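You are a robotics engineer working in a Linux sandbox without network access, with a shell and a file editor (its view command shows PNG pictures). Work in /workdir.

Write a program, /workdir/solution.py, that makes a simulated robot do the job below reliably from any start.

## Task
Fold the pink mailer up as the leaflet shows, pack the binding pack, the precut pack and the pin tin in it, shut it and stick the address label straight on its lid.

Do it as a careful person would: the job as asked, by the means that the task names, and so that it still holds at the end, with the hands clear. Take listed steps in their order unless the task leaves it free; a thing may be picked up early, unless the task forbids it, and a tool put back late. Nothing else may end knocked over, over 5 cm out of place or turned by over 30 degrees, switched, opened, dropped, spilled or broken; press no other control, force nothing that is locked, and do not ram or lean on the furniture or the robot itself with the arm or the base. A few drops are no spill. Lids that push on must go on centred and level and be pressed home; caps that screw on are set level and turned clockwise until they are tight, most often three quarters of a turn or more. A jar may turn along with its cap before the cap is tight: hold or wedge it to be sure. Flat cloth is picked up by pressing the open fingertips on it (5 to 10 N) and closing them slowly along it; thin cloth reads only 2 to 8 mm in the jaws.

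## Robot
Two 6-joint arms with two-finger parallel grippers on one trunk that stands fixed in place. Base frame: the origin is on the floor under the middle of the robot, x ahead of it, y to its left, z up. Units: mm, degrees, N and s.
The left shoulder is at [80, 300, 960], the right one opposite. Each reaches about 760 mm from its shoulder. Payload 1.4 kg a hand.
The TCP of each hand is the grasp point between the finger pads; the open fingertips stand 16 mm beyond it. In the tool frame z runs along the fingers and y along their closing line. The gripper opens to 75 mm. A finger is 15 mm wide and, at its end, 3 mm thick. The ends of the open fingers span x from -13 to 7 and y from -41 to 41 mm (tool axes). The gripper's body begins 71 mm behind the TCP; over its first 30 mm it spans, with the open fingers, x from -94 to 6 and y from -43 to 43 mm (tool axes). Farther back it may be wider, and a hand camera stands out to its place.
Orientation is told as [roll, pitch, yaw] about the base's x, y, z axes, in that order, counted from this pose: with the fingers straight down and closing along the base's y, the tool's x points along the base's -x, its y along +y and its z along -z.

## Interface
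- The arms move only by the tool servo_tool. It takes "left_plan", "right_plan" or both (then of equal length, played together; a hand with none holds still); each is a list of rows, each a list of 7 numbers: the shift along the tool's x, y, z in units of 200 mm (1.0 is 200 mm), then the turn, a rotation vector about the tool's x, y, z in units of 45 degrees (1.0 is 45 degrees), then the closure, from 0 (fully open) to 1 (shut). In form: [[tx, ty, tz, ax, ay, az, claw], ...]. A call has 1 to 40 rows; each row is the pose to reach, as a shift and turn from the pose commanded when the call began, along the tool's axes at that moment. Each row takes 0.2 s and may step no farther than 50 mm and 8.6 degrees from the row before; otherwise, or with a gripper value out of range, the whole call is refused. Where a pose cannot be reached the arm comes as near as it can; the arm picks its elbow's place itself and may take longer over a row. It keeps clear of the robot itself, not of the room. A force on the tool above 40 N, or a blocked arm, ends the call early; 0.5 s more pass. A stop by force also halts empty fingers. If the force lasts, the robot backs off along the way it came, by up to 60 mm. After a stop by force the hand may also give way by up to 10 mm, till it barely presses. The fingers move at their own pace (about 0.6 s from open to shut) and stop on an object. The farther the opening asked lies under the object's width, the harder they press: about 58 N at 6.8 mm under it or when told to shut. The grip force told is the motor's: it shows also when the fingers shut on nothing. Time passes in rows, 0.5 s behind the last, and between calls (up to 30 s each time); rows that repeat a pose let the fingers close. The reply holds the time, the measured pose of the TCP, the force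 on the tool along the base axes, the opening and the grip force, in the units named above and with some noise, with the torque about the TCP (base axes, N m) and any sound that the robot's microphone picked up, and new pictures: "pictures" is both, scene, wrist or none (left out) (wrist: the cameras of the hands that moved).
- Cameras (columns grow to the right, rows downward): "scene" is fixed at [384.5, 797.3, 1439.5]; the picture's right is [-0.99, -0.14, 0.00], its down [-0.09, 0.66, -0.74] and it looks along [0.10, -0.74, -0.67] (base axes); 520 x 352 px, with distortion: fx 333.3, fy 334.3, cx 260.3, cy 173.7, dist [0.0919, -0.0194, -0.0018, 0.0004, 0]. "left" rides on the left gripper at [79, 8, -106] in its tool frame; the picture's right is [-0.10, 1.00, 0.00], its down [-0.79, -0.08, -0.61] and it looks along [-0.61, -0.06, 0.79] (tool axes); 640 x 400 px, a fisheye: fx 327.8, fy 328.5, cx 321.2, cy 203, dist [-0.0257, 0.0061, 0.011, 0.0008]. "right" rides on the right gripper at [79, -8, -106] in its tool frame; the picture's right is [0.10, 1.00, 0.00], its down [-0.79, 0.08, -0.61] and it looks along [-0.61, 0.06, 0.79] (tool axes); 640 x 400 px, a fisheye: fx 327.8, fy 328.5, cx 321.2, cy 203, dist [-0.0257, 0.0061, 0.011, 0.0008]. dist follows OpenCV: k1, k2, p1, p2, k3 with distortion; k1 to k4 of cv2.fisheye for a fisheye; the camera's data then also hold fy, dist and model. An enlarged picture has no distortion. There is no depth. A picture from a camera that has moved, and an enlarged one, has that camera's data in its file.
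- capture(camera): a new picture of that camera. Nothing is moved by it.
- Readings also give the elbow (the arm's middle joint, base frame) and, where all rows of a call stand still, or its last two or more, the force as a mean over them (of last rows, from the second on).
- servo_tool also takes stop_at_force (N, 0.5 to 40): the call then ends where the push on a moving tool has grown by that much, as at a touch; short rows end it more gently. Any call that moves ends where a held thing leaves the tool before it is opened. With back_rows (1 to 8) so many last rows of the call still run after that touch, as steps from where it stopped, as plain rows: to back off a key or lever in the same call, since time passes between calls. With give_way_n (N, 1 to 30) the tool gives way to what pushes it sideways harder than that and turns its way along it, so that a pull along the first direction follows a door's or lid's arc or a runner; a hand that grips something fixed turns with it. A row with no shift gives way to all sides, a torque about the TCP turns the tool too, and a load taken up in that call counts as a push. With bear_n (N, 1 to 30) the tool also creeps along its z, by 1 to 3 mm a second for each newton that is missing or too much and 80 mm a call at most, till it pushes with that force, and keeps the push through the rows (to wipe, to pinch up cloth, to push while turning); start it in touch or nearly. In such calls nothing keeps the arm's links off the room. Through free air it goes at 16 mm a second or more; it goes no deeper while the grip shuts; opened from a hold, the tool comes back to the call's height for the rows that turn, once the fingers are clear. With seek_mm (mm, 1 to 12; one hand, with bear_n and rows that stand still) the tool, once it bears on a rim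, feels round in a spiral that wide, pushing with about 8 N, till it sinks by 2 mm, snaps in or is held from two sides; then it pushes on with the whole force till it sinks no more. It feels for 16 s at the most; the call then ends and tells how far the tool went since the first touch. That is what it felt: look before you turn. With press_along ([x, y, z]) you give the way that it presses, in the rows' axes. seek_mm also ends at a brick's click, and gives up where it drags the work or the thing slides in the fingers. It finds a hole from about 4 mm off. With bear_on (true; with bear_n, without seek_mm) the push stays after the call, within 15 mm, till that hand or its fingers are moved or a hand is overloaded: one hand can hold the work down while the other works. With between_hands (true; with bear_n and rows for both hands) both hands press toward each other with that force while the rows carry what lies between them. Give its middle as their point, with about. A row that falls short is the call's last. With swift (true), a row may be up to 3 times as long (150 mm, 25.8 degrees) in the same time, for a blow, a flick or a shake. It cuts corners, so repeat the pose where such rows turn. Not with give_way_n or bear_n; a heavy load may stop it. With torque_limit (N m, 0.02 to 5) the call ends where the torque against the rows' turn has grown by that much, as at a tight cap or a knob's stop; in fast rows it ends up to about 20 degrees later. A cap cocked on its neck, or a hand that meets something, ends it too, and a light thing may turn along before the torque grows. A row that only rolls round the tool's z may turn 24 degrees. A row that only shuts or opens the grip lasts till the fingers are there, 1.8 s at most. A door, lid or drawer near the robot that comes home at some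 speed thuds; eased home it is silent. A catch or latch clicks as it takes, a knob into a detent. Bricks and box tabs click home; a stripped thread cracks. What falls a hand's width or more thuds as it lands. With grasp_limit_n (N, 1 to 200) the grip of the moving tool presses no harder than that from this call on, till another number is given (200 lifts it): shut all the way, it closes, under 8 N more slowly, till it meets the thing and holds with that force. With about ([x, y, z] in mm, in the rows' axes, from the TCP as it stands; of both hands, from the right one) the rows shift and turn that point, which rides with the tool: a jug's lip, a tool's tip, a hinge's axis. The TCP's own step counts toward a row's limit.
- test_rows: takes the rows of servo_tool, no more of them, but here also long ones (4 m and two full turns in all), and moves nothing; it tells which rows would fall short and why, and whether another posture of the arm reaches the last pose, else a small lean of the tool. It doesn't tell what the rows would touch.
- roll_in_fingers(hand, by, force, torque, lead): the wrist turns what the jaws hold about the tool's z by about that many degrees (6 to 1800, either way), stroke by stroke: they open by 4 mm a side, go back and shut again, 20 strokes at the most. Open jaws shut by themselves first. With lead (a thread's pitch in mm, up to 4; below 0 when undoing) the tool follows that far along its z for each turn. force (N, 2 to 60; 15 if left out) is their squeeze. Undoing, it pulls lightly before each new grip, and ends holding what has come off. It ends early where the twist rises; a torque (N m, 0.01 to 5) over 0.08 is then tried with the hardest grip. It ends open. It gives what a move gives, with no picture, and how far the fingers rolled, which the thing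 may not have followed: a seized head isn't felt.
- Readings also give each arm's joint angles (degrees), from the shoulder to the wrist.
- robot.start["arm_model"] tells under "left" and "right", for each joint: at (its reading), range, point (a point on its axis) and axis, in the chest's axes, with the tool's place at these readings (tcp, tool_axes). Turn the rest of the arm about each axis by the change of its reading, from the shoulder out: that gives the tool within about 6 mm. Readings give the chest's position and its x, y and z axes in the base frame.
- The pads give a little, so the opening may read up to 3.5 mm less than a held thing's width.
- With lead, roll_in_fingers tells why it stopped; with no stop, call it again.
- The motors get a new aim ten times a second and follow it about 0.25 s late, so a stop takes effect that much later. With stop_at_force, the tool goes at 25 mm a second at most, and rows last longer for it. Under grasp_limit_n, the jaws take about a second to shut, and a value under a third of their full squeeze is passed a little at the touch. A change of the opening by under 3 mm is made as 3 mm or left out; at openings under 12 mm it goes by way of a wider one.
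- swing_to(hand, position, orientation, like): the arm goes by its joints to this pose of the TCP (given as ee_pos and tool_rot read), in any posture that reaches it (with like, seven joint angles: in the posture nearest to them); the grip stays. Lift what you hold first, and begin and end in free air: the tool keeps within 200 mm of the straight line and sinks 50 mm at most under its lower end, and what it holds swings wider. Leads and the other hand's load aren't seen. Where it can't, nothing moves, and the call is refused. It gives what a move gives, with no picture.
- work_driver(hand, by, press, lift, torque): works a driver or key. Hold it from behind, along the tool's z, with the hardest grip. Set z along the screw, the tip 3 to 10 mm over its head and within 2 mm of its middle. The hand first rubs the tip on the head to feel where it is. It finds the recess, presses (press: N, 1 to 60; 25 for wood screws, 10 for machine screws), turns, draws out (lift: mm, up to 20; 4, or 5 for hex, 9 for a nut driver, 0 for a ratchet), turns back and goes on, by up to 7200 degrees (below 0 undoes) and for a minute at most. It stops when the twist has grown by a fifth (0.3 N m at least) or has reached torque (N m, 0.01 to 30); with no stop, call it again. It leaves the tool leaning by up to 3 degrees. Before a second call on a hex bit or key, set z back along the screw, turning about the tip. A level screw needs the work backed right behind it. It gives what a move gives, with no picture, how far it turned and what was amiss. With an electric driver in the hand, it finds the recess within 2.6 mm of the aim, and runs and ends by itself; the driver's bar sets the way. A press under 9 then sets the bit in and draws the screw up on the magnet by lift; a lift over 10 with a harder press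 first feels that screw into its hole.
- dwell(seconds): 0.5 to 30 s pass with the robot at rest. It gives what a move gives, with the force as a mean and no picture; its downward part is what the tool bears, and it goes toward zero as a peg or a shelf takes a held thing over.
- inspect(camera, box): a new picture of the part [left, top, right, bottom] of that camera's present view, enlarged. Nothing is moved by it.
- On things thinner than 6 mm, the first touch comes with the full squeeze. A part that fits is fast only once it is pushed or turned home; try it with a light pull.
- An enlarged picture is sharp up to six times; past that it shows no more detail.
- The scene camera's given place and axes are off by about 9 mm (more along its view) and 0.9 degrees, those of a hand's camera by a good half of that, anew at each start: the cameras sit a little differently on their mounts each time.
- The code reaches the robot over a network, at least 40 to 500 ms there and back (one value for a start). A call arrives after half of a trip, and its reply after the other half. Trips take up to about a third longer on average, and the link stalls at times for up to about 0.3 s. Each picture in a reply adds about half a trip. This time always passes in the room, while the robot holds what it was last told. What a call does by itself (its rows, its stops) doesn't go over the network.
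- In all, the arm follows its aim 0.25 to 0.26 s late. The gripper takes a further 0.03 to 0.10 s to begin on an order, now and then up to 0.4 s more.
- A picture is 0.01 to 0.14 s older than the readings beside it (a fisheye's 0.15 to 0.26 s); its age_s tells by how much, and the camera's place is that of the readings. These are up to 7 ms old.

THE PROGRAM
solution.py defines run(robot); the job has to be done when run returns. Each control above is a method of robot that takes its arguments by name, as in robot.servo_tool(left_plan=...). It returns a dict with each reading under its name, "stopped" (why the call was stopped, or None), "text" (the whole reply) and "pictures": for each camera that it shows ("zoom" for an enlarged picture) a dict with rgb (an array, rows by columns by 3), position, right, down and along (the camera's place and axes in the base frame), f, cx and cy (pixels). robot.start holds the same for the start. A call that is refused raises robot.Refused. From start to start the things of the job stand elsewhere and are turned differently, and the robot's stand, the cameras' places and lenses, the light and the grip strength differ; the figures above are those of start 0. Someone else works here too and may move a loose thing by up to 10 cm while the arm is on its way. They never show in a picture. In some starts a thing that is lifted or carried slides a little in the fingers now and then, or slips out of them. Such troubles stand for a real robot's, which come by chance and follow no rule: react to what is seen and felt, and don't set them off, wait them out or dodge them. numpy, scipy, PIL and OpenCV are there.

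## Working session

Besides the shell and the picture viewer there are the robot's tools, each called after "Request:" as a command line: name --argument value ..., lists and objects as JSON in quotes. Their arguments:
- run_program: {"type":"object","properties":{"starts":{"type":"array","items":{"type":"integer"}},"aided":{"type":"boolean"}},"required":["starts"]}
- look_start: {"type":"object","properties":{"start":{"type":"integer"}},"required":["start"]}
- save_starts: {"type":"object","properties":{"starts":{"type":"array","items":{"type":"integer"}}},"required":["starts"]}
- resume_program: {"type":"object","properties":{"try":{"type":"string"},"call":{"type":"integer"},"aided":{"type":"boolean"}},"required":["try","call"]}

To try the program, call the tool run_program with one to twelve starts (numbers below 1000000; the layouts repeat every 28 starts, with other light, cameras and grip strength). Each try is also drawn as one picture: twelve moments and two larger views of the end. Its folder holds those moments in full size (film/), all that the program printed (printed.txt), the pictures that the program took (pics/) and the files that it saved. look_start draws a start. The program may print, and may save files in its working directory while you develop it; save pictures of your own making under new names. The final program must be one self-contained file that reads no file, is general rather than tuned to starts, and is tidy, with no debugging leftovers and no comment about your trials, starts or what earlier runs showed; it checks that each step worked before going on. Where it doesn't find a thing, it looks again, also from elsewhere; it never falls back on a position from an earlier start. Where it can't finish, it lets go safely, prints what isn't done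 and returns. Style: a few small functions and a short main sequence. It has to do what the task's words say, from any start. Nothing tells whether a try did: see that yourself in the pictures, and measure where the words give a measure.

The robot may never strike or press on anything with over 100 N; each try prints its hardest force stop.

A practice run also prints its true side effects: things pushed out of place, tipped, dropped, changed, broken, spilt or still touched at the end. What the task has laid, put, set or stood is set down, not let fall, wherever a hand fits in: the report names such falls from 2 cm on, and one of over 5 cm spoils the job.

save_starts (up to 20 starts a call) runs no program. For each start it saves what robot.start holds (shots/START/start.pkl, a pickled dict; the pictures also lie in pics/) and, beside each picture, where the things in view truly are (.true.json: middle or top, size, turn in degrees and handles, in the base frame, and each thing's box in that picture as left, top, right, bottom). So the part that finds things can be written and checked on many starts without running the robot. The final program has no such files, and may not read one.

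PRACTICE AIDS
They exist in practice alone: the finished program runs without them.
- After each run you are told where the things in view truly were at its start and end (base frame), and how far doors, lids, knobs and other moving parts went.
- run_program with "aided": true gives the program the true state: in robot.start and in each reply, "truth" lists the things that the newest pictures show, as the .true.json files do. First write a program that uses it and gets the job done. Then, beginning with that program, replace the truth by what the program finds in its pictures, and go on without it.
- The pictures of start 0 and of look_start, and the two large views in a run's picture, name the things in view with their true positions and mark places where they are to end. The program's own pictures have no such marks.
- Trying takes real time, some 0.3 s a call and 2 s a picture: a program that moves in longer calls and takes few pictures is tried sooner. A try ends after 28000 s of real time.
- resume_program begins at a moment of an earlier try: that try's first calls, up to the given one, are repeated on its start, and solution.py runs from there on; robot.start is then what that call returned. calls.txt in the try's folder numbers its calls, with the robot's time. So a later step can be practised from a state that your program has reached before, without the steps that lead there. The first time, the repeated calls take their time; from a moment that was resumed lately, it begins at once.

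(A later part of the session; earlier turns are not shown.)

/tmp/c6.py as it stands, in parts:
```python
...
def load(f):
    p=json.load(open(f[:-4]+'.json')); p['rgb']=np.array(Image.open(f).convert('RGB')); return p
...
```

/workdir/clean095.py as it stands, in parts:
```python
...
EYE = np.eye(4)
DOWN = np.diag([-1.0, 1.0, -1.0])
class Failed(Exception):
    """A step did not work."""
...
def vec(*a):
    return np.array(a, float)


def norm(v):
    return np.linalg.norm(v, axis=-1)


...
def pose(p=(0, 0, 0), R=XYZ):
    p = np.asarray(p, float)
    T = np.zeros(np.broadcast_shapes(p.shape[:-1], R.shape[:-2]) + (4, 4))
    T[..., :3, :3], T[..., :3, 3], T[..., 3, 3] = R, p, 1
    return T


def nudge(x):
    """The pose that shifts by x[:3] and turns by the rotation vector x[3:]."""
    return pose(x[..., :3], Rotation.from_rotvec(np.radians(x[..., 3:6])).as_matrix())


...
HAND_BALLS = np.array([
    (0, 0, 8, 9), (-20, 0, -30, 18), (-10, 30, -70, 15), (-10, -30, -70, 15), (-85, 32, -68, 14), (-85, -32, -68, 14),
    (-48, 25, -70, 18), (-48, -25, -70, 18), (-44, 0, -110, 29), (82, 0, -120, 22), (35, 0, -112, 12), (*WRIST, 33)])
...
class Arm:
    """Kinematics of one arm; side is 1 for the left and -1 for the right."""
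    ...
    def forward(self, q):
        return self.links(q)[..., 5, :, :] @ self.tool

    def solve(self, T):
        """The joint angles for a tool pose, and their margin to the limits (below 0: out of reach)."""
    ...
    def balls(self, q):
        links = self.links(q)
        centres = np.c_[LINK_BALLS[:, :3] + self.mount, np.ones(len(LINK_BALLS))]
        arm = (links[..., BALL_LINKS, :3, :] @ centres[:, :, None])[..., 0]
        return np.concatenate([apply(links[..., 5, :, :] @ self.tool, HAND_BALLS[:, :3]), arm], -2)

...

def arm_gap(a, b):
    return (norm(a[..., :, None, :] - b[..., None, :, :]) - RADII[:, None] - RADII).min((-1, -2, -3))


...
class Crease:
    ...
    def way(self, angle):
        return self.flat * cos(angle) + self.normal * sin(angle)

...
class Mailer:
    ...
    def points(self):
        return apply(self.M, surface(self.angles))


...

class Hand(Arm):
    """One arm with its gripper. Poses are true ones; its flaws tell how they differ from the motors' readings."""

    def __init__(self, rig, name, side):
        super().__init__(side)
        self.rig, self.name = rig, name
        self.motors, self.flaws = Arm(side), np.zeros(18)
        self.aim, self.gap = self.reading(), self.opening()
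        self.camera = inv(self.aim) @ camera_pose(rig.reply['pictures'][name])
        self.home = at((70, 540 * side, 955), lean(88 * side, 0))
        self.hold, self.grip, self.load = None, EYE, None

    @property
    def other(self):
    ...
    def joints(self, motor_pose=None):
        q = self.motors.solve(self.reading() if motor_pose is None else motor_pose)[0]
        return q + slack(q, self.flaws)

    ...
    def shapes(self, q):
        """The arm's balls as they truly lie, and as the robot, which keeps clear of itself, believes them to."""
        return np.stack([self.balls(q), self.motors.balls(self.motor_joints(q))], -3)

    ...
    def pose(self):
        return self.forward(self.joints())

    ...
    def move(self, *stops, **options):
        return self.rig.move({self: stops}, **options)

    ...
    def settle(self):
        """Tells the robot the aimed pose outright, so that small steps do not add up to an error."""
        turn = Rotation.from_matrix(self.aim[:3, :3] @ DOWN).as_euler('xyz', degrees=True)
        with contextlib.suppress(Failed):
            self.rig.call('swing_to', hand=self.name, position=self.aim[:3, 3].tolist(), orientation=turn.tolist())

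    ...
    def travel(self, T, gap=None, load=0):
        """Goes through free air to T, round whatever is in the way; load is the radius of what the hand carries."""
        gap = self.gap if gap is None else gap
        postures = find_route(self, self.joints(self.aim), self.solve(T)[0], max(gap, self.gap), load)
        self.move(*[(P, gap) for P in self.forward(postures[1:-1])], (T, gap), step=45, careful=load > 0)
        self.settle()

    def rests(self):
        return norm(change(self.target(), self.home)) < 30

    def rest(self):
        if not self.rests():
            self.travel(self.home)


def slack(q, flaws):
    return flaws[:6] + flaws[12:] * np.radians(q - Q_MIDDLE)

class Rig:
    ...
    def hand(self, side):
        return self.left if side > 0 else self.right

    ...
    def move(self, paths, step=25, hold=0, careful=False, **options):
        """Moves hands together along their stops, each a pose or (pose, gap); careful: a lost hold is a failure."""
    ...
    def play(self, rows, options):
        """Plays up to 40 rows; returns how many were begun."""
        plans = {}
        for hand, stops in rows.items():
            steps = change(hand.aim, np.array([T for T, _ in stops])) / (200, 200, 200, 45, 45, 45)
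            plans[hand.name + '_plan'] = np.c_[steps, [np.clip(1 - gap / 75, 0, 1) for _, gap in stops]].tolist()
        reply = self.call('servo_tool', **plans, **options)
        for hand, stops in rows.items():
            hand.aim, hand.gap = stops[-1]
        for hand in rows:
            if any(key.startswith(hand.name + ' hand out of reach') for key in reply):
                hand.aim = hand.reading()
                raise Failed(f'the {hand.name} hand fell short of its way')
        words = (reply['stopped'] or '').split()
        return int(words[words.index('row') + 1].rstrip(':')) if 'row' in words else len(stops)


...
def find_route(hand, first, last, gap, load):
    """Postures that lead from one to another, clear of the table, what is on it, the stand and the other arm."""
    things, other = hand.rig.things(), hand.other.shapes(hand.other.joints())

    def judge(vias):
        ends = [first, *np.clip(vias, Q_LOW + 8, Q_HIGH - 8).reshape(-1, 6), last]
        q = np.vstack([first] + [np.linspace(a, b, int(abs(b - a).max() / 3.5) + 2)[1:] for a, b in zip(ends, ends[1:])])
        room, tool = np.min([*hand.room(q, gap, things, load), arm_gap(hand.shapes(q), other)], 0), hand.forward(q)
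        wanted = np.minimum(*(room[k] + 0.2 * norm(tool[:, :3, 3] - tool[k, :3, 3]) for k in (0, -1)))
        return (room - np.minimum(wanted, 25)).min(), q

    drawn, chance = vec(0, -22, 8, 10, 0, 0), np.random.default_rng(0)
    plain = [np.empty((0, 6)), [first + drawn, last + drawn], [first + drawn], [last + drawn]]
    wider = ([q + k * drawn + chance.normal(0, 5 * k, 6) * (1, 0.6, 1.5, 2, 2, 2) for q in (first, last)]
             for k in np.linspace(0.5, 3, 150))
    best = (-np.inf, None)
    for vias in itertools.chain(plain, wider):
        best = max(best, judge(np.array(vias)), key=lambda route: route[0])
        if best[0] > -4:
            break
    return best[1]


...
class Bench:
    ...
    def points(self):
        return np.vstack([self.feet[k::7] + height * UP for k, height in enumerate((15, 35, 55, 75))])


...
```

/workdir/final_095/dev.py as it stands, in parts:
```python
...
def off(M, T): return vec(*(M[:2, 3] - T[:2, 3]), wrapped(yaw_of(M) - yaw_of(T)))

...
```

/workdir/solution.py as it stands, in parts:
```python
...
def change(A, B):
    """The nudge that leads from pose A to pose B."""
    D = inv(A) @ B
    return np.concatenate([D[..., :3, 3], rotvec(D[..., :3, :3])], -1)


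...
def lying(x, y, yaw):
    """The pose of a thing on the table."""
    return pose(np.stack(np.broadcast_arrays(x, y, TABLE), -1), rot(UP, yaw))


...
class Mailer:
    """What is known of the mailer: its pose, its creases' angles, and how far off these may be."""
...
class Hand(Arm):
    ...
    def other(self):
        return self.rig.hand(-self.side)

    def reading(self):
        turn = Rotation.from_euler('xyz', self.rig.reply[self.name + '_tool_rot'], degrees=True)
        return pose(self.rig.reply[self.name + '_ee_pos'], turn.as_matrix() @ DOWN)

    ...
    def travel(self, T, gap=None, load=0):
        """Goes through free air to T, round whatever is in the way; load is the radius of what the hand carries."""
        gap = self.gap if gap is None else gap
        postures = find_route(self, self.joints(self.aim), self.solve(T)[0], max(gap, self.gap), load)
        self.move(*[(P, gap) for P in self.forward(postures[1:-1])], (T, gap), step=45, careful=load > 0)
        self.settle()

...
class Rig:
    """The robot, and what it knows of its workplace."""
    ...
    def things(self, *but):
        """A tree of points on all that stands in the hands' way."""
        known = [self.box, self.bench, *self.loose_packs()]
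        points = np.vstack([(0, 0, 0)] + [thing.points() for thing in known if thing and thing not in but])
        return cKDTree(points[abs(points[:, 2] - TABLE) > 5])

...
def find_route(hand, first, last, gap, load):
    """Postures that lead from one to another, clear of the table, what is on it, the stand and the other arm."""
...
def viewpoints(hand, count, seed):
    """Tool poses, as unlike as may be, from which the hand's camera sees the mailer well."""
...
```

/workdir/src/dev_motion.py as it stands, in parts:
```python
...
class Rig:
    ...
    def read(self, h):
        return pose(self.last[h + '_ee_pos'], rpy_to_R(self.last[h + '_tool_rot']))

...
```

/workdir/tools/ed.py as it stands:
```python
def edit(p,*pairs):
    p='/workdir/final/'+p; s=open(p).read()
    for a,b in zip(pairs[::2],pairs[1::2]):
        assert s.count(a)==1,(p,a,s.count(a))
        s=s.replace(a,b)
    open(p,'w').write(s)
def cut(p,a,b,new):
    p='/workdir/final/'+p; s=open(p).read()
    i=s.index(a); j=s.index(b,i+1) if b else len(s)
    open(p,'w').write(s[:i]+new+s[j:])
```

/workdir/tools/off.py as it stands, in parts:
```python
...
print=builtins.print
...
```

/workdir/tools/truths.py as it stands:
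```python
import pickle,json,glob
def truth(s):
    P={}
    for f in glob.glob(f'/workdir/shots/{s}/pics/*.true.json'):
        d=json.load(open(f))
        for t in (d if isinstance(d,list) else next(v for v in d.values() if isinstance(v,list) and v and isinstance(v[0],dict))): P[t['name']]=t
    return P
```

```bash
cd /workdir && cat final/g_calibrate.py; grep -n "def ease" -A14 final/*.py; cat runs/097_start166/printed.txt | cut -c1-300 | head -60
```

```text
# ---------------------------------------------------------------- calibrating on the flat blank

FLAW_SPREAD = np.repeat([3, 3, 0.7, 1], [6, 3, 3, 6])
SPREADS = np.r_[FLAW_SPREAD, FLAW_SPREAD, 12, 12, 25, 1, 1, 1, 5, 1, 1]
SIGHTING_NOISE = np.diag(np.repeat([0.6, 0.15], 3) ** 2)
FLAT = Mailer(EYE).angles


def mailer_in(view, angles, guesses):
    """The best fit of the mailer to a view, from rough guesses of its pose."""
    fits = [Estimate([view], M, angles, np.repeat([25, 5], 3), {}, 20) for M in guesses]
    return max(fits, key=lambda fit: fit.seen * fit.agreement ** 2)


def sight_blank(rig, view, hand, agreement):
    """Notes how the blank lies before a camera; returns whether it showed well enough for that."""
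    seen = mailer_in(view, FLAT, [search_mailer([view], FLAT, rig.box.M, 45, 8), rig.box.M])
    if seen.seen <= 60 or seen.agreement <= agreement:
        return False
    weights = np.linalg.cholesky(inv(seen.covariance + SIGHTING_NOISE)).T
    q = hand.motor_joints(hand.joints()) if hand else np.zeros(6)
    rig.sightings.append((hand.side if hand else 0, q, inv(view.T) @ seen.M, weights))
    fit_flaws(rig)
    return True


def fit_flaws(rig):
    """Finds the flaws of arms, cameras and trunk, and the blank's place, that explain the sightings."""
    sides, q, seen, weights = map(np.array, zip(*rig.sightings))

    def adopt(x):
        rig.left.flaws, rig.right.flaws, rig.scene_flaws, rig.trunk_flaws, place = np.split(x, (18, 36, 42, 45))
        rig.left.trunk = rig.right.trunk = pose(960 * UP) @ nudge(np.r_[0, 0, rig.trunk_flaws, 0]) @ pose(-960 * UP)
        rig.box.M = lying(*place)

    def misfit(x):
        adopt(x)
        cameras = np.tile(rig.scene.T @ nudge(rig.scene_flaws), (len(q), 1, 1))
        for hand in rig.hands:
            own = q[sides == hand.side]
            cameras[sides == hand.side] = hand.forward(own + slack(own, hand.flaws)) @ hand.camera @ nudge(hand.flaws[6:12])
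        return np.r_[(weights @ change(seen, inv(cameras) @ rig.box.M)[..., None]).ravel(), x[:45] / SPREADS]

    start = np.r_[rig.left.flaws, rig.right.flaws, rig.scene_flaws, rig.trunk_flaws, rig.box.M[:2, 3], yaw_of(rig.box.M)]
    adopt(least_squares(misfit, start, loss='soft_l1', f_scale=2, max_nfev=8).x)


def viewpoints(hand, count, seed):
    """Tool poses, as unlike as may be, from which the hand's camera sees the mailer well."""
    def some(low, high):
        return chance.uniform(low, high, 3000)

    chance = np.random.default_rng(seed)
    R = lean(hand.side * some(-130, 40), some(0, 55), some(-110, 110))
    targets = apply(hand.rig.box.M, np.c_[some(-60, 60), some(0, 110), some(0, 0)])
    T = at(targets - (R @ hand.camera[:3, 2]) * some(240, 380)[:, None], R, hand.camera[:3, 3])
    q, margin = hand.solve(T)
    shapes = hand.shapes(q)
    balls = shapes[:, 0]
    good = (margin > 10) & ((balls[..., 2] - RADII).min(1) > TABLE + 105) & (balls[..., 0].max(1) < 590)
    good &= (stand_gap(shapes) > 40) & ((R @ hand.camera[:3, 2])[:, 2] < -0.6) & (abs(balls[:, :12, 1]).max(1) < 400)
    good &= hand.room(q, 75, cKDTree(hand.rig.box.points()))[1] > 50
    good[good] = arm_gap(shapes[good], hand.other.shapes(hand.other.joints())) > 60
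    T, q = T[good], q[good] * (1.5, 2, 1.5, 1, 1, 0.7)
    chosen = [norm(q - q.mean(0)).argmin()] if good.any() else []
    while len(chosen) < min(count, len(q)):
        chosen.append(norm(q[:, None] - q[chosen]).min(1).argmax())
    tour = chosen[:1]
    while len(tour) < len(chosen):
        tour.append(min(set(chosen) - set(tour), key=lambda k: norm(q[k] - q[tour[-1]])))
    return T[tour]


def glances(hand, count, seed=0):
    """Views of the mailer from a free hand, one after another; then the hand goes to its rest."""
    for T in viewpoints(hand, count, seed):
        hand.travel(T, 75)
        yield hand_view(hand)
    hand.rest()


def overviews(rig):
    """Views of the whole table, one after another: from the scene camera, then from the hands held high."""
    rig.rest()
    yield scene_view(rig)
    for hand in rig.hands:
        for x, y, towards in ((330, 300, 0), (330, 330, -80), (350, 90, 40)):
            hand.other.rest()
            hand.travel(at((x, y * hand.side, 955), lean(towards * hand.side, 0)), 75)
            yield hand_view(hand)
        hand.rest()


def find_mailer(rig, angles, agreement):
    """Looks for the mailer all over the table; returns its pose."""
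    for view in overviews(rig):
        guesses = [search_mailer([view], angles, lying(440, 40, yaw), 280, 20) for yaw in range(0, 360, 45)]
        seen = mailer_in(view, angles, guesses)
        if seen.seen > 160 * agreement and seen.agreement > agreement:
            heart = apply(seen.M, HEART)
            heart += (heart - view.T[:3, 3]) * (heart[2] - TABLE) / (view.T[2, 3] - heart[2])
            return lying(*heart[:2], yaw_of(seen.M)) @ pose(-HEART)
    raise Failed('the mailer was not found')


def sight_from(hand):
    """Sights the blank from ever new postures until enough of them have shown it; returns how many did.

    Glare may hide much of the outline from a camera, so each further round is content with less of it.
    """
    good = 0
    for seed, agreement in enumerate((0.7, 0.4, 0.3)):
        if good < 9:
            good += sum(sight_blank(hand.rig, view, hand, agreement) for view in glances(hand, 12, seed))
    return good


def calibrate(rig):
    """Looks at the flat blank from many postures, to learn where the hands and cameras truly are."""
    rig.box, rig.sightings = Mailer(find_mailer(rig, FLAT, 0.75)), []
    rig.rest()
    sight_blank(rig, scene_view(rig, rig.box.points()), None, 0.7)
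    fewest = min(sight_from(hand) for hand in rig.hands)
    again = Estimate([scene_view(rig, rig.box.points())], rig.box.M, FLAT, (1, 1, 0.5, 0.1, 0.1, 0.3), {}, 5)
    if again.agreement < 0.6 or fewest < 6:
        raise Failed('the hands could not be calibrated on the blank')
final/j_plan.py:8:def ease(hand, T, gap, things):
final/j_plan.py-9-    """How well a hand can take up these poses: 1 is with room to spare, below 0 is not at all."""
final/j_plan.py-10-    q, margin = hand.solve(T)
final/j_plan.py-11-    _, room, stand = hand.room(q, gap, things)
final/j_plan.py-12-    return np.min([margin / 10, room / 15, stand / 20], 0)
final/j_plan.py-13-
final/j_plan.py-14-
final/j_plan.py-15-class Stage:
final/j_plan.py-16-    """A piece of work: the mailer's usual place for it, its shapes, and the poses that both hands take up together."""
final/j_plan.py-17-
final/j_plan.py-18-    def __init__(self, usual, shapes, pairs, rule=None):
final/j_plan.py-19-        self.usual, self.rule = vec(*usual), rule or supported
final/j_plan.py-20-        self.outline = np.vstack([placed(folded(angles), RIM_PANEL[::4], RIM[::4]) for angles in shapes])
final/j_plan.py-21-        self.pairs = pairs
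final/j_plan.py-22-
final/j_plan.py:23:    def ease(self, rig, M):
final/j_plan.py-24-        things = cKDTree(rig.bench.points())
final/j_plan.py-25-        room = rig.bench.room(apply(M, self.outline)) + np.maximum(self.outline[:, 2] - 90, 0)
final/j_plan.py-26-        scores = [self.rule(rig.bench, M), (room.min(-1) - 8) / 20 - (room < 8).sum(-1) / 10]
final/j_plan.py-27-        for pair in self.pairs:
final/j_plan.py-28-            poses = [(hand, M @ T) for hand, T in zip(rig.hands, pair) if T is not None]
final/j_plan.py-29-            scores += [ease(hand, T, 30, things) for hand, T in poses]
final/j_plan.py-30-            if len(poses) == 2:
final/j_plan.py-31-                scores.append(arm_gap(*(hand.shapes(hand.solve(T)[0]) for hand, T in poses)) / 20)
final/j_plan.py-32-        return np.min(scores, 0)
final/j_plan.py-33-
final/j_plan.py-34-    def place(self, rig):
final/j_plan.py-35-        best = self.usual
final/j_plan.py-36-        for steps, counts in (((14, 40, 8), (8, 4, 2)), ((4, 14, 3), (2, 2, 2))) * 2:
final/j_plan.py-37-            tries = best + steps * grid(*(range(-n, n + 1) for n in counts))
time_s: 78.5
left_ee_pos: [235.3, 185.6, 887.3]
left_tool_rot: [9.7, -39.0, -50.8]
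left_wrist_force: [0.7, 0.0, 0.8]
left_moment: [0.05, 0.02, 0.0]
left_finger_gap: 75.0
left_grip_force: 0.0
left_joint angles: [35.5, -42.5, 0.0, 159.0, 23.5, 89.9, -11.8]
left_elbow: [-69.0, 392.0, 1155.1]
left hand out of reach, approached as far as the arm can: row 20 (row 20: the arm would meet the robot's body; short by 5.0 mm and 3.0 degrees)
right_ee_pos: [70.2, -541.4, 973.2]
right_tool_rot: [0.0, -0.2, -88.2]
right_wrist_force: [-0.1, 0.9, 0.3]
right_moment: [-0.05, 0.0, -0.02]
right_finger_gap: 75.0
right_grip_force: 0.0
right_joint angles: [-87.6, 2.8, 0.0, 103.2, 73.8, 90.0, 0.5]
right_elbow: [61.0, -333.0, 1224.0]
left joints allow a turn about the tool's z of: [110.0, 0.0]
chest position: [0.0, -0.1, 960.0]
chest axes: [[1.0, 0.0, 0.0], [0.0, 1.0, 0.0], [0.0, 0.0, 1.0]]
0 1 left hand would fall short: row 1 (row 1: the arm would meet the robot's body; short by 30.0 mm and 0.0 degrees; another posture of the arm reaches the last pose)
0 -1 every row is in reach
1 1 every row is in reach
1 -1 left hand would fall short: row 1 (row 1: the arm would meet the robot's body; short by 30.0 mm and 0.0 degrees; no clear posture reaches the last pose from here; it does with the tool turned by [-7.0, 9.0, -10.0] degrees about the base axes)
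2 1 every row is in reach
2 -1 left hand would fall short: row 1 (row 1: the arm would meet the robot's body; short by 31.0 mm and 0.0 degrees; no clear posture reaches the last pose from here; it does with the tool turned by [-7.0, 9.0, -10.0] degrees about the base axes)
3 1 every row is in reach
3 -1 left hand would fall short: row 1 (row 1: the arm would meet the robot's body; short by 0.0 mm and 8.0 degrees; no clear posture reaches the last pose from here; it does with the tool turned by [-7.0, 9.0, -10.0] degrees about the base axes)
4 1 left hand would fall short: row 1 (row 1: the arm would meet the robot's body; short by 0.0 mm and 8.0 degrees; another posture of the arm reaches the last pose)
4 -1 every row is in reach
5 1 every row is in reach
5 -1 left hand would fall short: row 1 (row 1: the arm would meet the robot's body; short by 0.0 mm and 8.0 degrees; no clear posture reaches the last pose from here; it does with the tool turned by [-9.0, 7.0, -10.0] degrees about the base axes)
```

```bash
cd /workdir; python3 - <<'E'
import glob,os,time,collections
r=collections.defaultdict(list)
for d in glob.glob('runs/*_start*'):
    p=d+'/printed.txt'
    if os.path.exists(p) and os.path.exists(d+'/calls.txt'):
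        r[d[5:8]].append((os.path.getmtime(p),sum(1 for _ in open(d+'/calls.txt'))))
for k in sorted(r)[-45:]:
    v=r[k];f=lambda t:time.strftime('%H:%M',time.gmtime(t))
    print(k,len(v),f(min(v)[0]),f(max(v)[0]),max(c for _,c in v))
E
ls -la --time-style=full-iso clean*.py | cut -c30-; cat tools/off.py | head -50
```

```text
046 1 23:36 23:36 367
047 1 23:45 23:45 377
048 1 00:02 00:02 436
049 1 00:05 00:05 437
050 1 00:09 00:09 504
051 1 00:24 00:24 513
052 1 00:36 00:36 589
053 1 00:55 00:55 642
054 1 01:27 01:27 602
055 1 01:40 01:40 602
056 1 01:42 01:42 621
057 1 02:21 02:21 679
058 6 02:42 02:42 184
059 8 03:22 03:22 254
060 4 03:44 03:44 317
061 3 04:06 04:06 375
062 1 04:22 04:22 294
063 1 04:31 04:31 453
064 1 04:52 04:52 627
065 1 05:28 05:28 889
066 1 06:18 06:18 975
067 6 06:39 06:39 1002
068 12 10:43 10:44 1174
069 1 21:51 21:51 974
070 12 22:53 22:54 1156
071 12 00:40 00:41 1073
072 12 02:49 02:50 1201
073 1 04:01 04:01 680
074 1 05:32 05:32 678
075 1 05:41 05:41 772
076 1 05:47 05:47 732
077 12 06:00 06:00 1105
078 12 07:55 08:04 1090
079 12 08:49 09:02 1308
080 1 09:13 09:13 1113
081 1 09:57 09:57 651
082 1 10:24 10:24 634
083 1 10:53 10:53 635
084 1 11:06 11:06 1063
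085 12 12:11 12:25 1055
086 12 13:08 13:17 1084
087 12 15:14 15:28 1918
094 8 20:12 20:13 1900
095 12 21:19 22:08 1093
097 1 22:11 22:11 51
25 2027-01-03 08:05:06.837705404 +0000 clean078.py
25 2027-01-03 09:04:04.107060137 +0000 clean079.py
92 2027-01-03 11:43:38.493017829 +0000 clean085.py
68 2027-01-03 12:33:10.339484178 +0000 clean086.py
53 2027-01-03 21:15:19.790572991 +0000 clean095.py
# offline helpers: rebuild rigs / views from a run folder
import sys, builtins, pickle, glob, os, json; sys.path.insert(0,"/workdir")
import solution as S
from solution import *
print=builtins.print
from PIL import Image
exec(open('/workdir/tools/truths.py').read())
np.set_printoptions(precision=2,suppress=True,linewidth=200)
def rdir(run,start): return f'/workdir/runs/{run:03d}_start{start}'
def pic(d,n):
    log=pickle.load(open(d+'/log.pkl','rb'))[0]; ns=[e[0] for e in log if e[1] in('capture','inspect')]
    fs=sorted(glob.glob(f'{d}/pics/*.png'),key=lambda f:int(os.path.basename(f).split('_')[0]))
    f=fs[ns.index(n)-len(ns)]
    p=json.load(open(f[:-4]+'.json')); p['rgb']=np.array(Image.open(f).convert('RGB'))
    return p
def fresh_rig(start):
    class R: pass
    R.start=pickle.load(open(f'/workdir/shots/{start}/start.pkl','rb'))
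    return Rig(R)
def state(run,start,n):
    u=Unpickler(open(f'{rdir(run,start)}/state{n}.pkl','rb')); u.robot=None
    s=u.load(); upgrade(s[0]); return s
def shots(run,start,rig,lo=0,hi=1e9):
    d=rdir(run,start); log=pickle.load(open(d+'/log.pkl','rb'))[0]
    for n,tool,kw,r,aims in log:
        if 'left_ee_pos' in r: rig.reply=r
        if tool in('capture','inspect') and lo<=n<=hi:
            yield n,kw['camera'],S._photograph(rig,kw['camera'],{'pictures':{'p':pic(d,n)}}),r
def overlay(v,edges=None,scale=1):
    im=v.rgb.copy(); im[v.open<.5]=im[v.open<.5]*.6+(0,0,70)
    im=cv2.resize(im,None,fx=scale,fy=scale)
    if edges is not None and len(edges.index):
        for p,f,o in zip(v.project(edges.points),edges.found,edges.outer):
            cv2.circle(im,np.int32((p+.5)*scale).tolist(),1,((0,255,0) if o else (0,255,255)) if f else ((255,0,0) if o else (255,160,0)),-1)
    return im[::-1,::-1].copy() if v.fisheye else im
def sheet(ims,cols,scale=1,name='a'):
    ims=[cv2.resize(i,None,fx=scale,fy=scale,interpolation=cv2.INTER_AREA) for i in ims]
    h=max(i.shape[0] for i in ims);w=max(i.shape[1] for i in ims)
    M=np.zeros((h*((len(ims)+cols-1)//cols),w*min(cols,len(ims)),3),np.uint8)
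    for k,i in enumerate(ims): M[k//cols*h:k//cols*h+i.shape[0],k%cols*w:k%cols*w+i.shape[1]]=i
    Image.fromarray(M).save(f'/workdir/view/{name}.png')
def tagged(im,t):
    cv2.putText(im,str(t),(3,16),0,.55,(255,255,0),2); return im
def states(run,s): return sorted(int(f.split('state')[1][:-4]) for f in glob.glob(rdir(run,s)+'/state*.pkl'))
def px(p): return np.int32(np.c_[(650-p[...,1].ravel()),(900-p[...,0].ravel())]*0.37)
def dots(im,p,c):
    for a in px(p): cv2.circle(im,a.tolist(),1,c,-1)
def hand_cloud(gap=0):
    P=[]
    for z in np.arange(18,-52,-3.):
```

```bash
cd /workdir && grep -n -A3 "class Failed" final/*.py && python3 - <<'E'
exec(open('tools/ed.py').read())
edit('b_arm.py','''def arm_gap(a, b):''','''def shoulder_gap(shapes):
    """How far the hand stays from the shoulders, which stand on the slab."""
    x, y, z = np.moveaxis(shapes[..., :len(HAND_BALLS), :], -1, 0)
    return (norm(np.stack([x - 60, abs(y) - 300, np.maximum(z - 960, 0)], -1)) - 55 - HAND_BALLS[:, 3]).min((-1, -2))


def arm_gap(a, b):''')
edit('d_rig.py','''class Hand(Arm):''','''class Halted(Failed):
    """An arm would not go all of its way."""


class Hand(Arm):''',
'''        self.hold, self.grip, self.load = None, EYE, None
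''','''        self.hold, self.grip, self.load = None, EYE, None
        self.halts = []
''',
'''        self.move(*[(P, gap) for P in self.forward(postures[1:-1])], (T, gap), step=45, careful=load > 0)
        self.settle()
''','''        try:
            self.move(*[(P, gap) for P in self.forward(postures[1:-1])], (T, gap), step=45, careful=load > 0)
        except Halted:
            self.turn_back(postures)
            raise
        self.settle()

    def turn_back(self, postures):
        """Returns along a route on which the arm has halted, and notes the posture so that later routes avoid it."""
        self.halts.append(self.joints())
        reached = norm(postures - self.joints()).argmin()
        self.move(*self.forward(postures[max(reached - 1, 0)::-1]))
''',
'''raise Failed(f'the {hand.name} hand fell short of its way')''','''raise Halted(f'the {hand.name} hand fell short of its way')''',
'''clear of the table, what is on it, the stand and the other arm."""''','''clear of the table, what is on it, and the robot itself."""''',
'''        room, tool = np.min([*hand.room(q, gap, things, load), arm_gap(hand.shapes(q), other)], 0), hand.forward(q)
''','''        shapes, tool, halts = hand.shapes(q), hand.forward(q), [3 * (norm(q - halt) - 12) for halt in hand.halts]
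        room = np.min([*hand.room(q, gap, things, load), arm_gap(shapes, other), shoulder_gap(shapes), *halts], 0)
''')
E
tools/final.sh; diff clean095.py solution.py | grep -c '^[<>]'; mkdir -p /tmp/dev; cat final/[a-z]_*.py final/dev.py exp/f30.py > /tmp/dev/solution.py
cd /tmp && cat > /tmp/chk.py <<'E'
import sys; sys.path.insert(0,'/tmp/dev'); import solution
exec(open('/workdir/tools/off.py').read())
arms={'left':Arm(1),'right':Arm(-1)}
print('halt',shoulder_gap(arms['left'].balls(vec(35.5,-42.5,159,23.5,89.9,-11.8))[None]))
for d in sorted(glob.glob('/workdir/runs/094_*')):
    if not os.path.exists(d+'/log.pkl'): continue
    log=pickle.load(open(d+'/log.pkl','rb'))[0]; prev=None; low=[]
    for n,tool,kw,r,aims in log:
        if tool=='servo_tool' and prev:
            for name,arm in arms.items():
                plan=kw.get(name+'_plan')
                T=pose(prev[name+'_ee_pos'],Rotation.from_euler('xyz',prev[name+'_tool_rot'],degrees=True).as_matrix()@DOWN)
                if isinstance(plan,(list,np.ndarray)) and np.ndim(plan)==2:
                    P=np.array([T@nudge(np.array(p[:6])*(200,200,200,45,45,45)) for p in plan[::2]])
                else: P=T[None]
                low.append((round(float(shoulder_gap(arm.balls(arm.solve(P)[0])[:,None]).min())),n,name,len(P)))
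        if 'left_ee_pos' in r: prev=r
    print(d[-3:],sorted(low)[:5],flush=True)
E
timeout 40 python3 /tmp/chk.py
```

```text
final/a_math.py:24:class Failed(Exception):
final/a_math.py-25-    """A step did not work."""
final/a_math.py-26-
final/a_math.py-27-
longest line 132
2407 solution.py
30
halt -1.9202969022609295
157 [(60, 17, 'left', 1), (60, 19, 'left', 1), (60, 21, 'left', 1), (61, 23, 'left', 1), (81, 1027, 'right', 1)]
303 [(58, 178, 'right', 1), (58, 180, 'right', 1), (59, 1090, 'left', 1), (59, 1303, 'left', 1), (61, 464, 'left', 1)]
317 [(15, 37, 'left', 1), (15, 39, 'left', 1), (40, 13, 'left', 1), (40, 15, 'left', 1), (44, 52, 'left', 1)]
340 [(49, 33, 'left', 1), (49, 35, 'left', 1), (95, 37, 'left', 1), (95, 39, 'left', 1), (114, 87, 'right', 1)]
344 [(48, 33, 'left', 1), (48, 35, 'left', 1), (59, 48, 'left', 1), (79, 68, 'right', 1), (79, 70, 'right', 1)]
369 [(67, 85, 'right', 1), (67, 87, 'right', 1), (122, 476, 'left', 1), (123, 474, 'left', 1), (123, 475, 'left', 1)]
374 [(52, 76, 'right', 1), (52, 78, 'right', 1), (56, 29, 'left', 1), (56, 31, 'left', 1), (76, 256, 'left', 1)]
377 [(71, 17, 'left', 1), (71, 19, 'left', 1), (78, 41, 'left', 1), (78, 43, 'left', 1), (106, 91, 'right', 1)]
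```

```bash
cd /tmp && cat > /tmp/mock.py <<'E'
import sys,pickle,time; sys.path.insert(0,'/workdir'); import solution as S
from solution import *
true_gap=S.shoulder_gap
class Mock:
    class Refused(Exception): pass
    def __init__(s): s.start=pickle.load(open('/workdir/shots/306/start.pkl','rb')); s.r={k:v for k,v in s.start.items() if k!='pictures'}; s.r['stopped']=None; s.arms={'left':Arm(1),'right':Arm(-1)}
    def T(s,n): return pose(s.r[n+'_ee_pos'],Rotation.from_euler('xyz',s.r[n+'_tool_rot'],degrees=True).as_matrix()@DOWN)
    def put(s,n,T): s.r[n+'_ee_pos']=T[:3,3].tolist(); s.r[n+'_tool_rot']=Rotation.from_matrix(T[:3,:3]@DOWN).as_euler('xyz',degrees=True).tolist()
    def swing_to(s,**k): return dict(s.r)
    def servo_tool(s,**k):
        extra={}
        for n,a in s.arms.items():
            T=s.T(n)
            for p in k.get(n+'_plan',[]):
                P=T@nudge(np.array(p[:6])*(200,200,200,45,45,45))
                if true_gap(a.balls(a.solve(P)[0])[None])<0: extra[n+' hand out of reach']=1; break
                s.put(n,P)
        return s.r|extra
m=Mock(); rig=Rig(m); rng=np.random.default_rng(1); t0=time.time(); n=0; shown=0; changed=0
off=lambda sh: true_gap(sh)+999
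while time.time()-t0<25 and shown<5:
    rig.box=Mailer(lying(rng.uniform(340,460),rng.uniform(-60,140),rng.uniform(-20,20)+rng.choice([0,90,180,270])))
    for h in rig.hands:
        m.put(h.other.name,h.other.home); rig.reply=dict(m.r)
        V=viewpoints(h,12,0)
        for A,B in zip(V,V[1:]):
            a,b=h.solve(A)[0],h.solve(B)[0]; n+=1
            S.shoulder_gap=off; old=true_gap(h.shapes(find_route(h,a,b,75,0))).min(); S.shoulder_gap=true_gap
            if old<21:
                changed+=1; q=find_route(h,a,b,75,0)
                print('old',round(old),'new',round(true_gap(h.shapes(q)).min()),'rooms',np.min(h.room(q,75,rig.things()),1).round(),'ends',true_gap(h.shapes(np.array([a,b]))).round())
            if old<-2:
                shown+=1; S.shoulder_gap=off; m.put(h.name,A); rig.reply=dict(m.r); h.aim=h.reading()
                for k in range(6):
                    try: h.travel(B,75); print('   arrived at try',k); break
                    except Failed as e: print('  ',e,'; back within',norm(change(h.reading(),A)).round(1))
                h.halts=[]; S.shoulder_gap=true_gap
print(n,'routes',changed,'changed')
E
timeout 50 python3 /tmp/mock.py
```

```text
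old 8 new 8 rooms [ 78. 108.  60.] ends [117.   8.]
old -29 new 2 rooms [119. 108.  48.] ends [ 8. 61.]
   the left hand fell short of its way ; back within 0.0
   the left hand fell short of its way ; back within 0.0
   the left hand fell short of its way ; back within 0.0
   the left hand fell short of its way ; back within 0.0
   the left hand fell short of its way ; back within 0.0
   the left hand fell short of its way ; back within 0.0
old 6 new 6 rooms [106. 108.  43.] ends [137.   6.]
old 6 new 6 rooms [ 96. 108.  44.] ends [ 6. 38.]
old -26 new 26 rooms [126. 108.  47.] ends [ 44. 181.]
   the right hand fell short of its way ; back within 0.0
   arrived at try 1
old -1 new -1 rooms [ 85. 108.  39.] ends [87. -1.]
old -1 new -1 rooms [ 93. 108.  40.] ends [-1. 91.]
old 12 new 12 rooms [107. 108.  59.] ends [100.  12.]
old 10 new 12 rooms [ 88. 108.  59.] ends [12. 71.]
old -10 new -10 rooms [ 94. 108.  41.] ends [ 84. -10.]
   the left hand fell short of its way ; back within 0.0
   the left hand fell short of its way ; back within 0.0
   the left hand fell short of its way ; back within 0.0
   the left hand fell short of its way ; back within 0.0
   the left hand fell short of its way ; back within 0.0
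   the left hand fell short of its way ; back within 0.0
old 18 new 18 rooms [ 79. 108.  68.] ends [195.  18.]
old 15 new 18 rooms [103. 108.  25.] ends [ 18. 115.]
old 5 new 24 rooms [ 96. 108.  63.] ends [98. 24.]
old 20 new 20 rooms [124. 108.  52.] ends [177.  20.]
old 20 new 20 rooms [124. 108.  52.] ends [20. 87.]
old -3 new 17 rooms [ 80. 108.  48.] ends [152.  17.]
   the right hand fell short of its way ; back within 0.0
   arrived at try 1
old 17 new 17 rooms [ 80. 108.  48.] ends [17. 80.]
old 15 new 15 rooms [ 84. 108.  47.] ends [109.  15.]
old -3 new 15 rooms [ 68. 108.  30.] ends [ 15. 123.]
   the left hand fell short of its way ; back within 0.0
   the left hand fell short of its way ; back within 0.0
   the left hand fell short of its way ; back within 0.0
   arrived at try 3
572 routes 19 changed
```

```bash
cd /workdir && python3 - <<'E'
exec(open('tools/ed.py').read())
edit('g_calibrate.py','''    good &= hand.room(q, 75, cKDTree(hand.rig.box.points()))[1] > 50
''','''    good &= (hand.room(q, 75, cKDTree(hand.rig.box.points()))[1] > 50) & (shoulder_gap(shapes) > 25)
''')
E
tools/final.sh; cp solution.py clean098.py; cp -r final final_098; diff clean095.py solution.py; cd /tmp; sed -i 's/t0<25/t0<12/' mock.py; timeout 30 python3 mock.py
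```

```text
longest line 132
2407 solution.py
235a236,241
> def shoulder_gap(shapes):
>     """How far the hand stays from the shoulders, which stand on the slab."""
>     x, y, z = np.moveaxis(shapes[..., :len(HAND_BALLS), :], -1, 0)
>     return (norm(np.stack([x - 60, abs(y) - 300, np.maximum(z - 960, 0)], -1)) - 55 - HAND_BALLS[:, 3]).min((-1, -2))
> 
> 
360a367,370
> class Halted(Failed):
>     """An arm would not go all of its way."""
> 
> 
371a382
>         self.halts = []
457c468,472
<         self.move(*[(P, gap) for P in self.forward(postures[1:-1])], (T, gap), step=45, careful=load > 0)
---
>         try:
>             self.move(*[(P, gap) for P in self.forward(postures[1:-1])], (T, gap), step=45, careful=load > 0)
>         except Halted:
>             self.turn_back(postures)
>             raise
459a475,480
>     def turn_back(self, postures):
>         """Returns along a route on which the arm has halted, and notes the posture so that later routes avoid it."""
>         self.halts.append(self.joints())
>         reached = norm(postures - self.joints()).argmin()
>         self.move(*self.forward(postures[max(reached - 1, 0)::-1]))
> 
547c568
<                 raise Failed(f'the {hand.name} hand fell short of its way')
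---
>                 raise Halted(f'the {hand.name} hand fell short of its way')
565c586
<     """Postures that lead from one to another, clear of the table, what is on it, the stand and the other arm."""
---
>     """Postures that lead from one to another, clear of the table, what is on it, and the robot itself."""
571c592,593
<         room, tool = np.min([*hand.room(q, gap, things, load), arm_gap(hand.shapes(q), other)], 0), hand.forward(q)
---
>         shapes, tool, halts = hand.shapes(q), hand.forward(q), [3 * (norm(q - halt) - 12) for halt in hand.halts]
>         room = np.min([*hand.room(q, gap, things, load), arm_gap(shapes, other), shoulder_gap(shapes), *halts], 0)
952c974
<     good &= hand.room(q, 75, cKDTree(hand.rig.box.points()))[1] > 50
---
>     good &= (hand.room(q, 75, cKDTree(hand.rig.box.points()))[1] > 50) & (shoulder_gap(shapes) > 25)
old -26 new 26 rooms [126. 108.  47.] ends [ 44. 181.]
   the right hand fell short of its way ; back within 0.0
   arrived at try 1
old -19 new 33 rooms [ 97. 108.  26.] ends [115.  43.]
   the left hand fell short of its way ; back within 0.0
   arrived at try 1
old 16 new 34 rooms [ 99. 108.  31.] ends [ 34. 140.]
old 17 new 23 rooms [ 82. 108.  43.] ends [71. 41.]
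old 6 new 26 rooms [ 88. 108.  40.] ends [80. 73.]
old -29 new 41 rooms [ 88. 108.  53.] ends [102.  71.]
   the left hand fell short of its way ; back within 0.0
   the left hand fell short of its way ; back within 0.0
   the left hand fell short of its way ; back within 0.0
   the left hand fell short of its way ; back within 0.0
   the left hand fell short of its way ; back within 0.0
   the left hand fell short of its way ; back within 0.0
858 routes 6 changed
```

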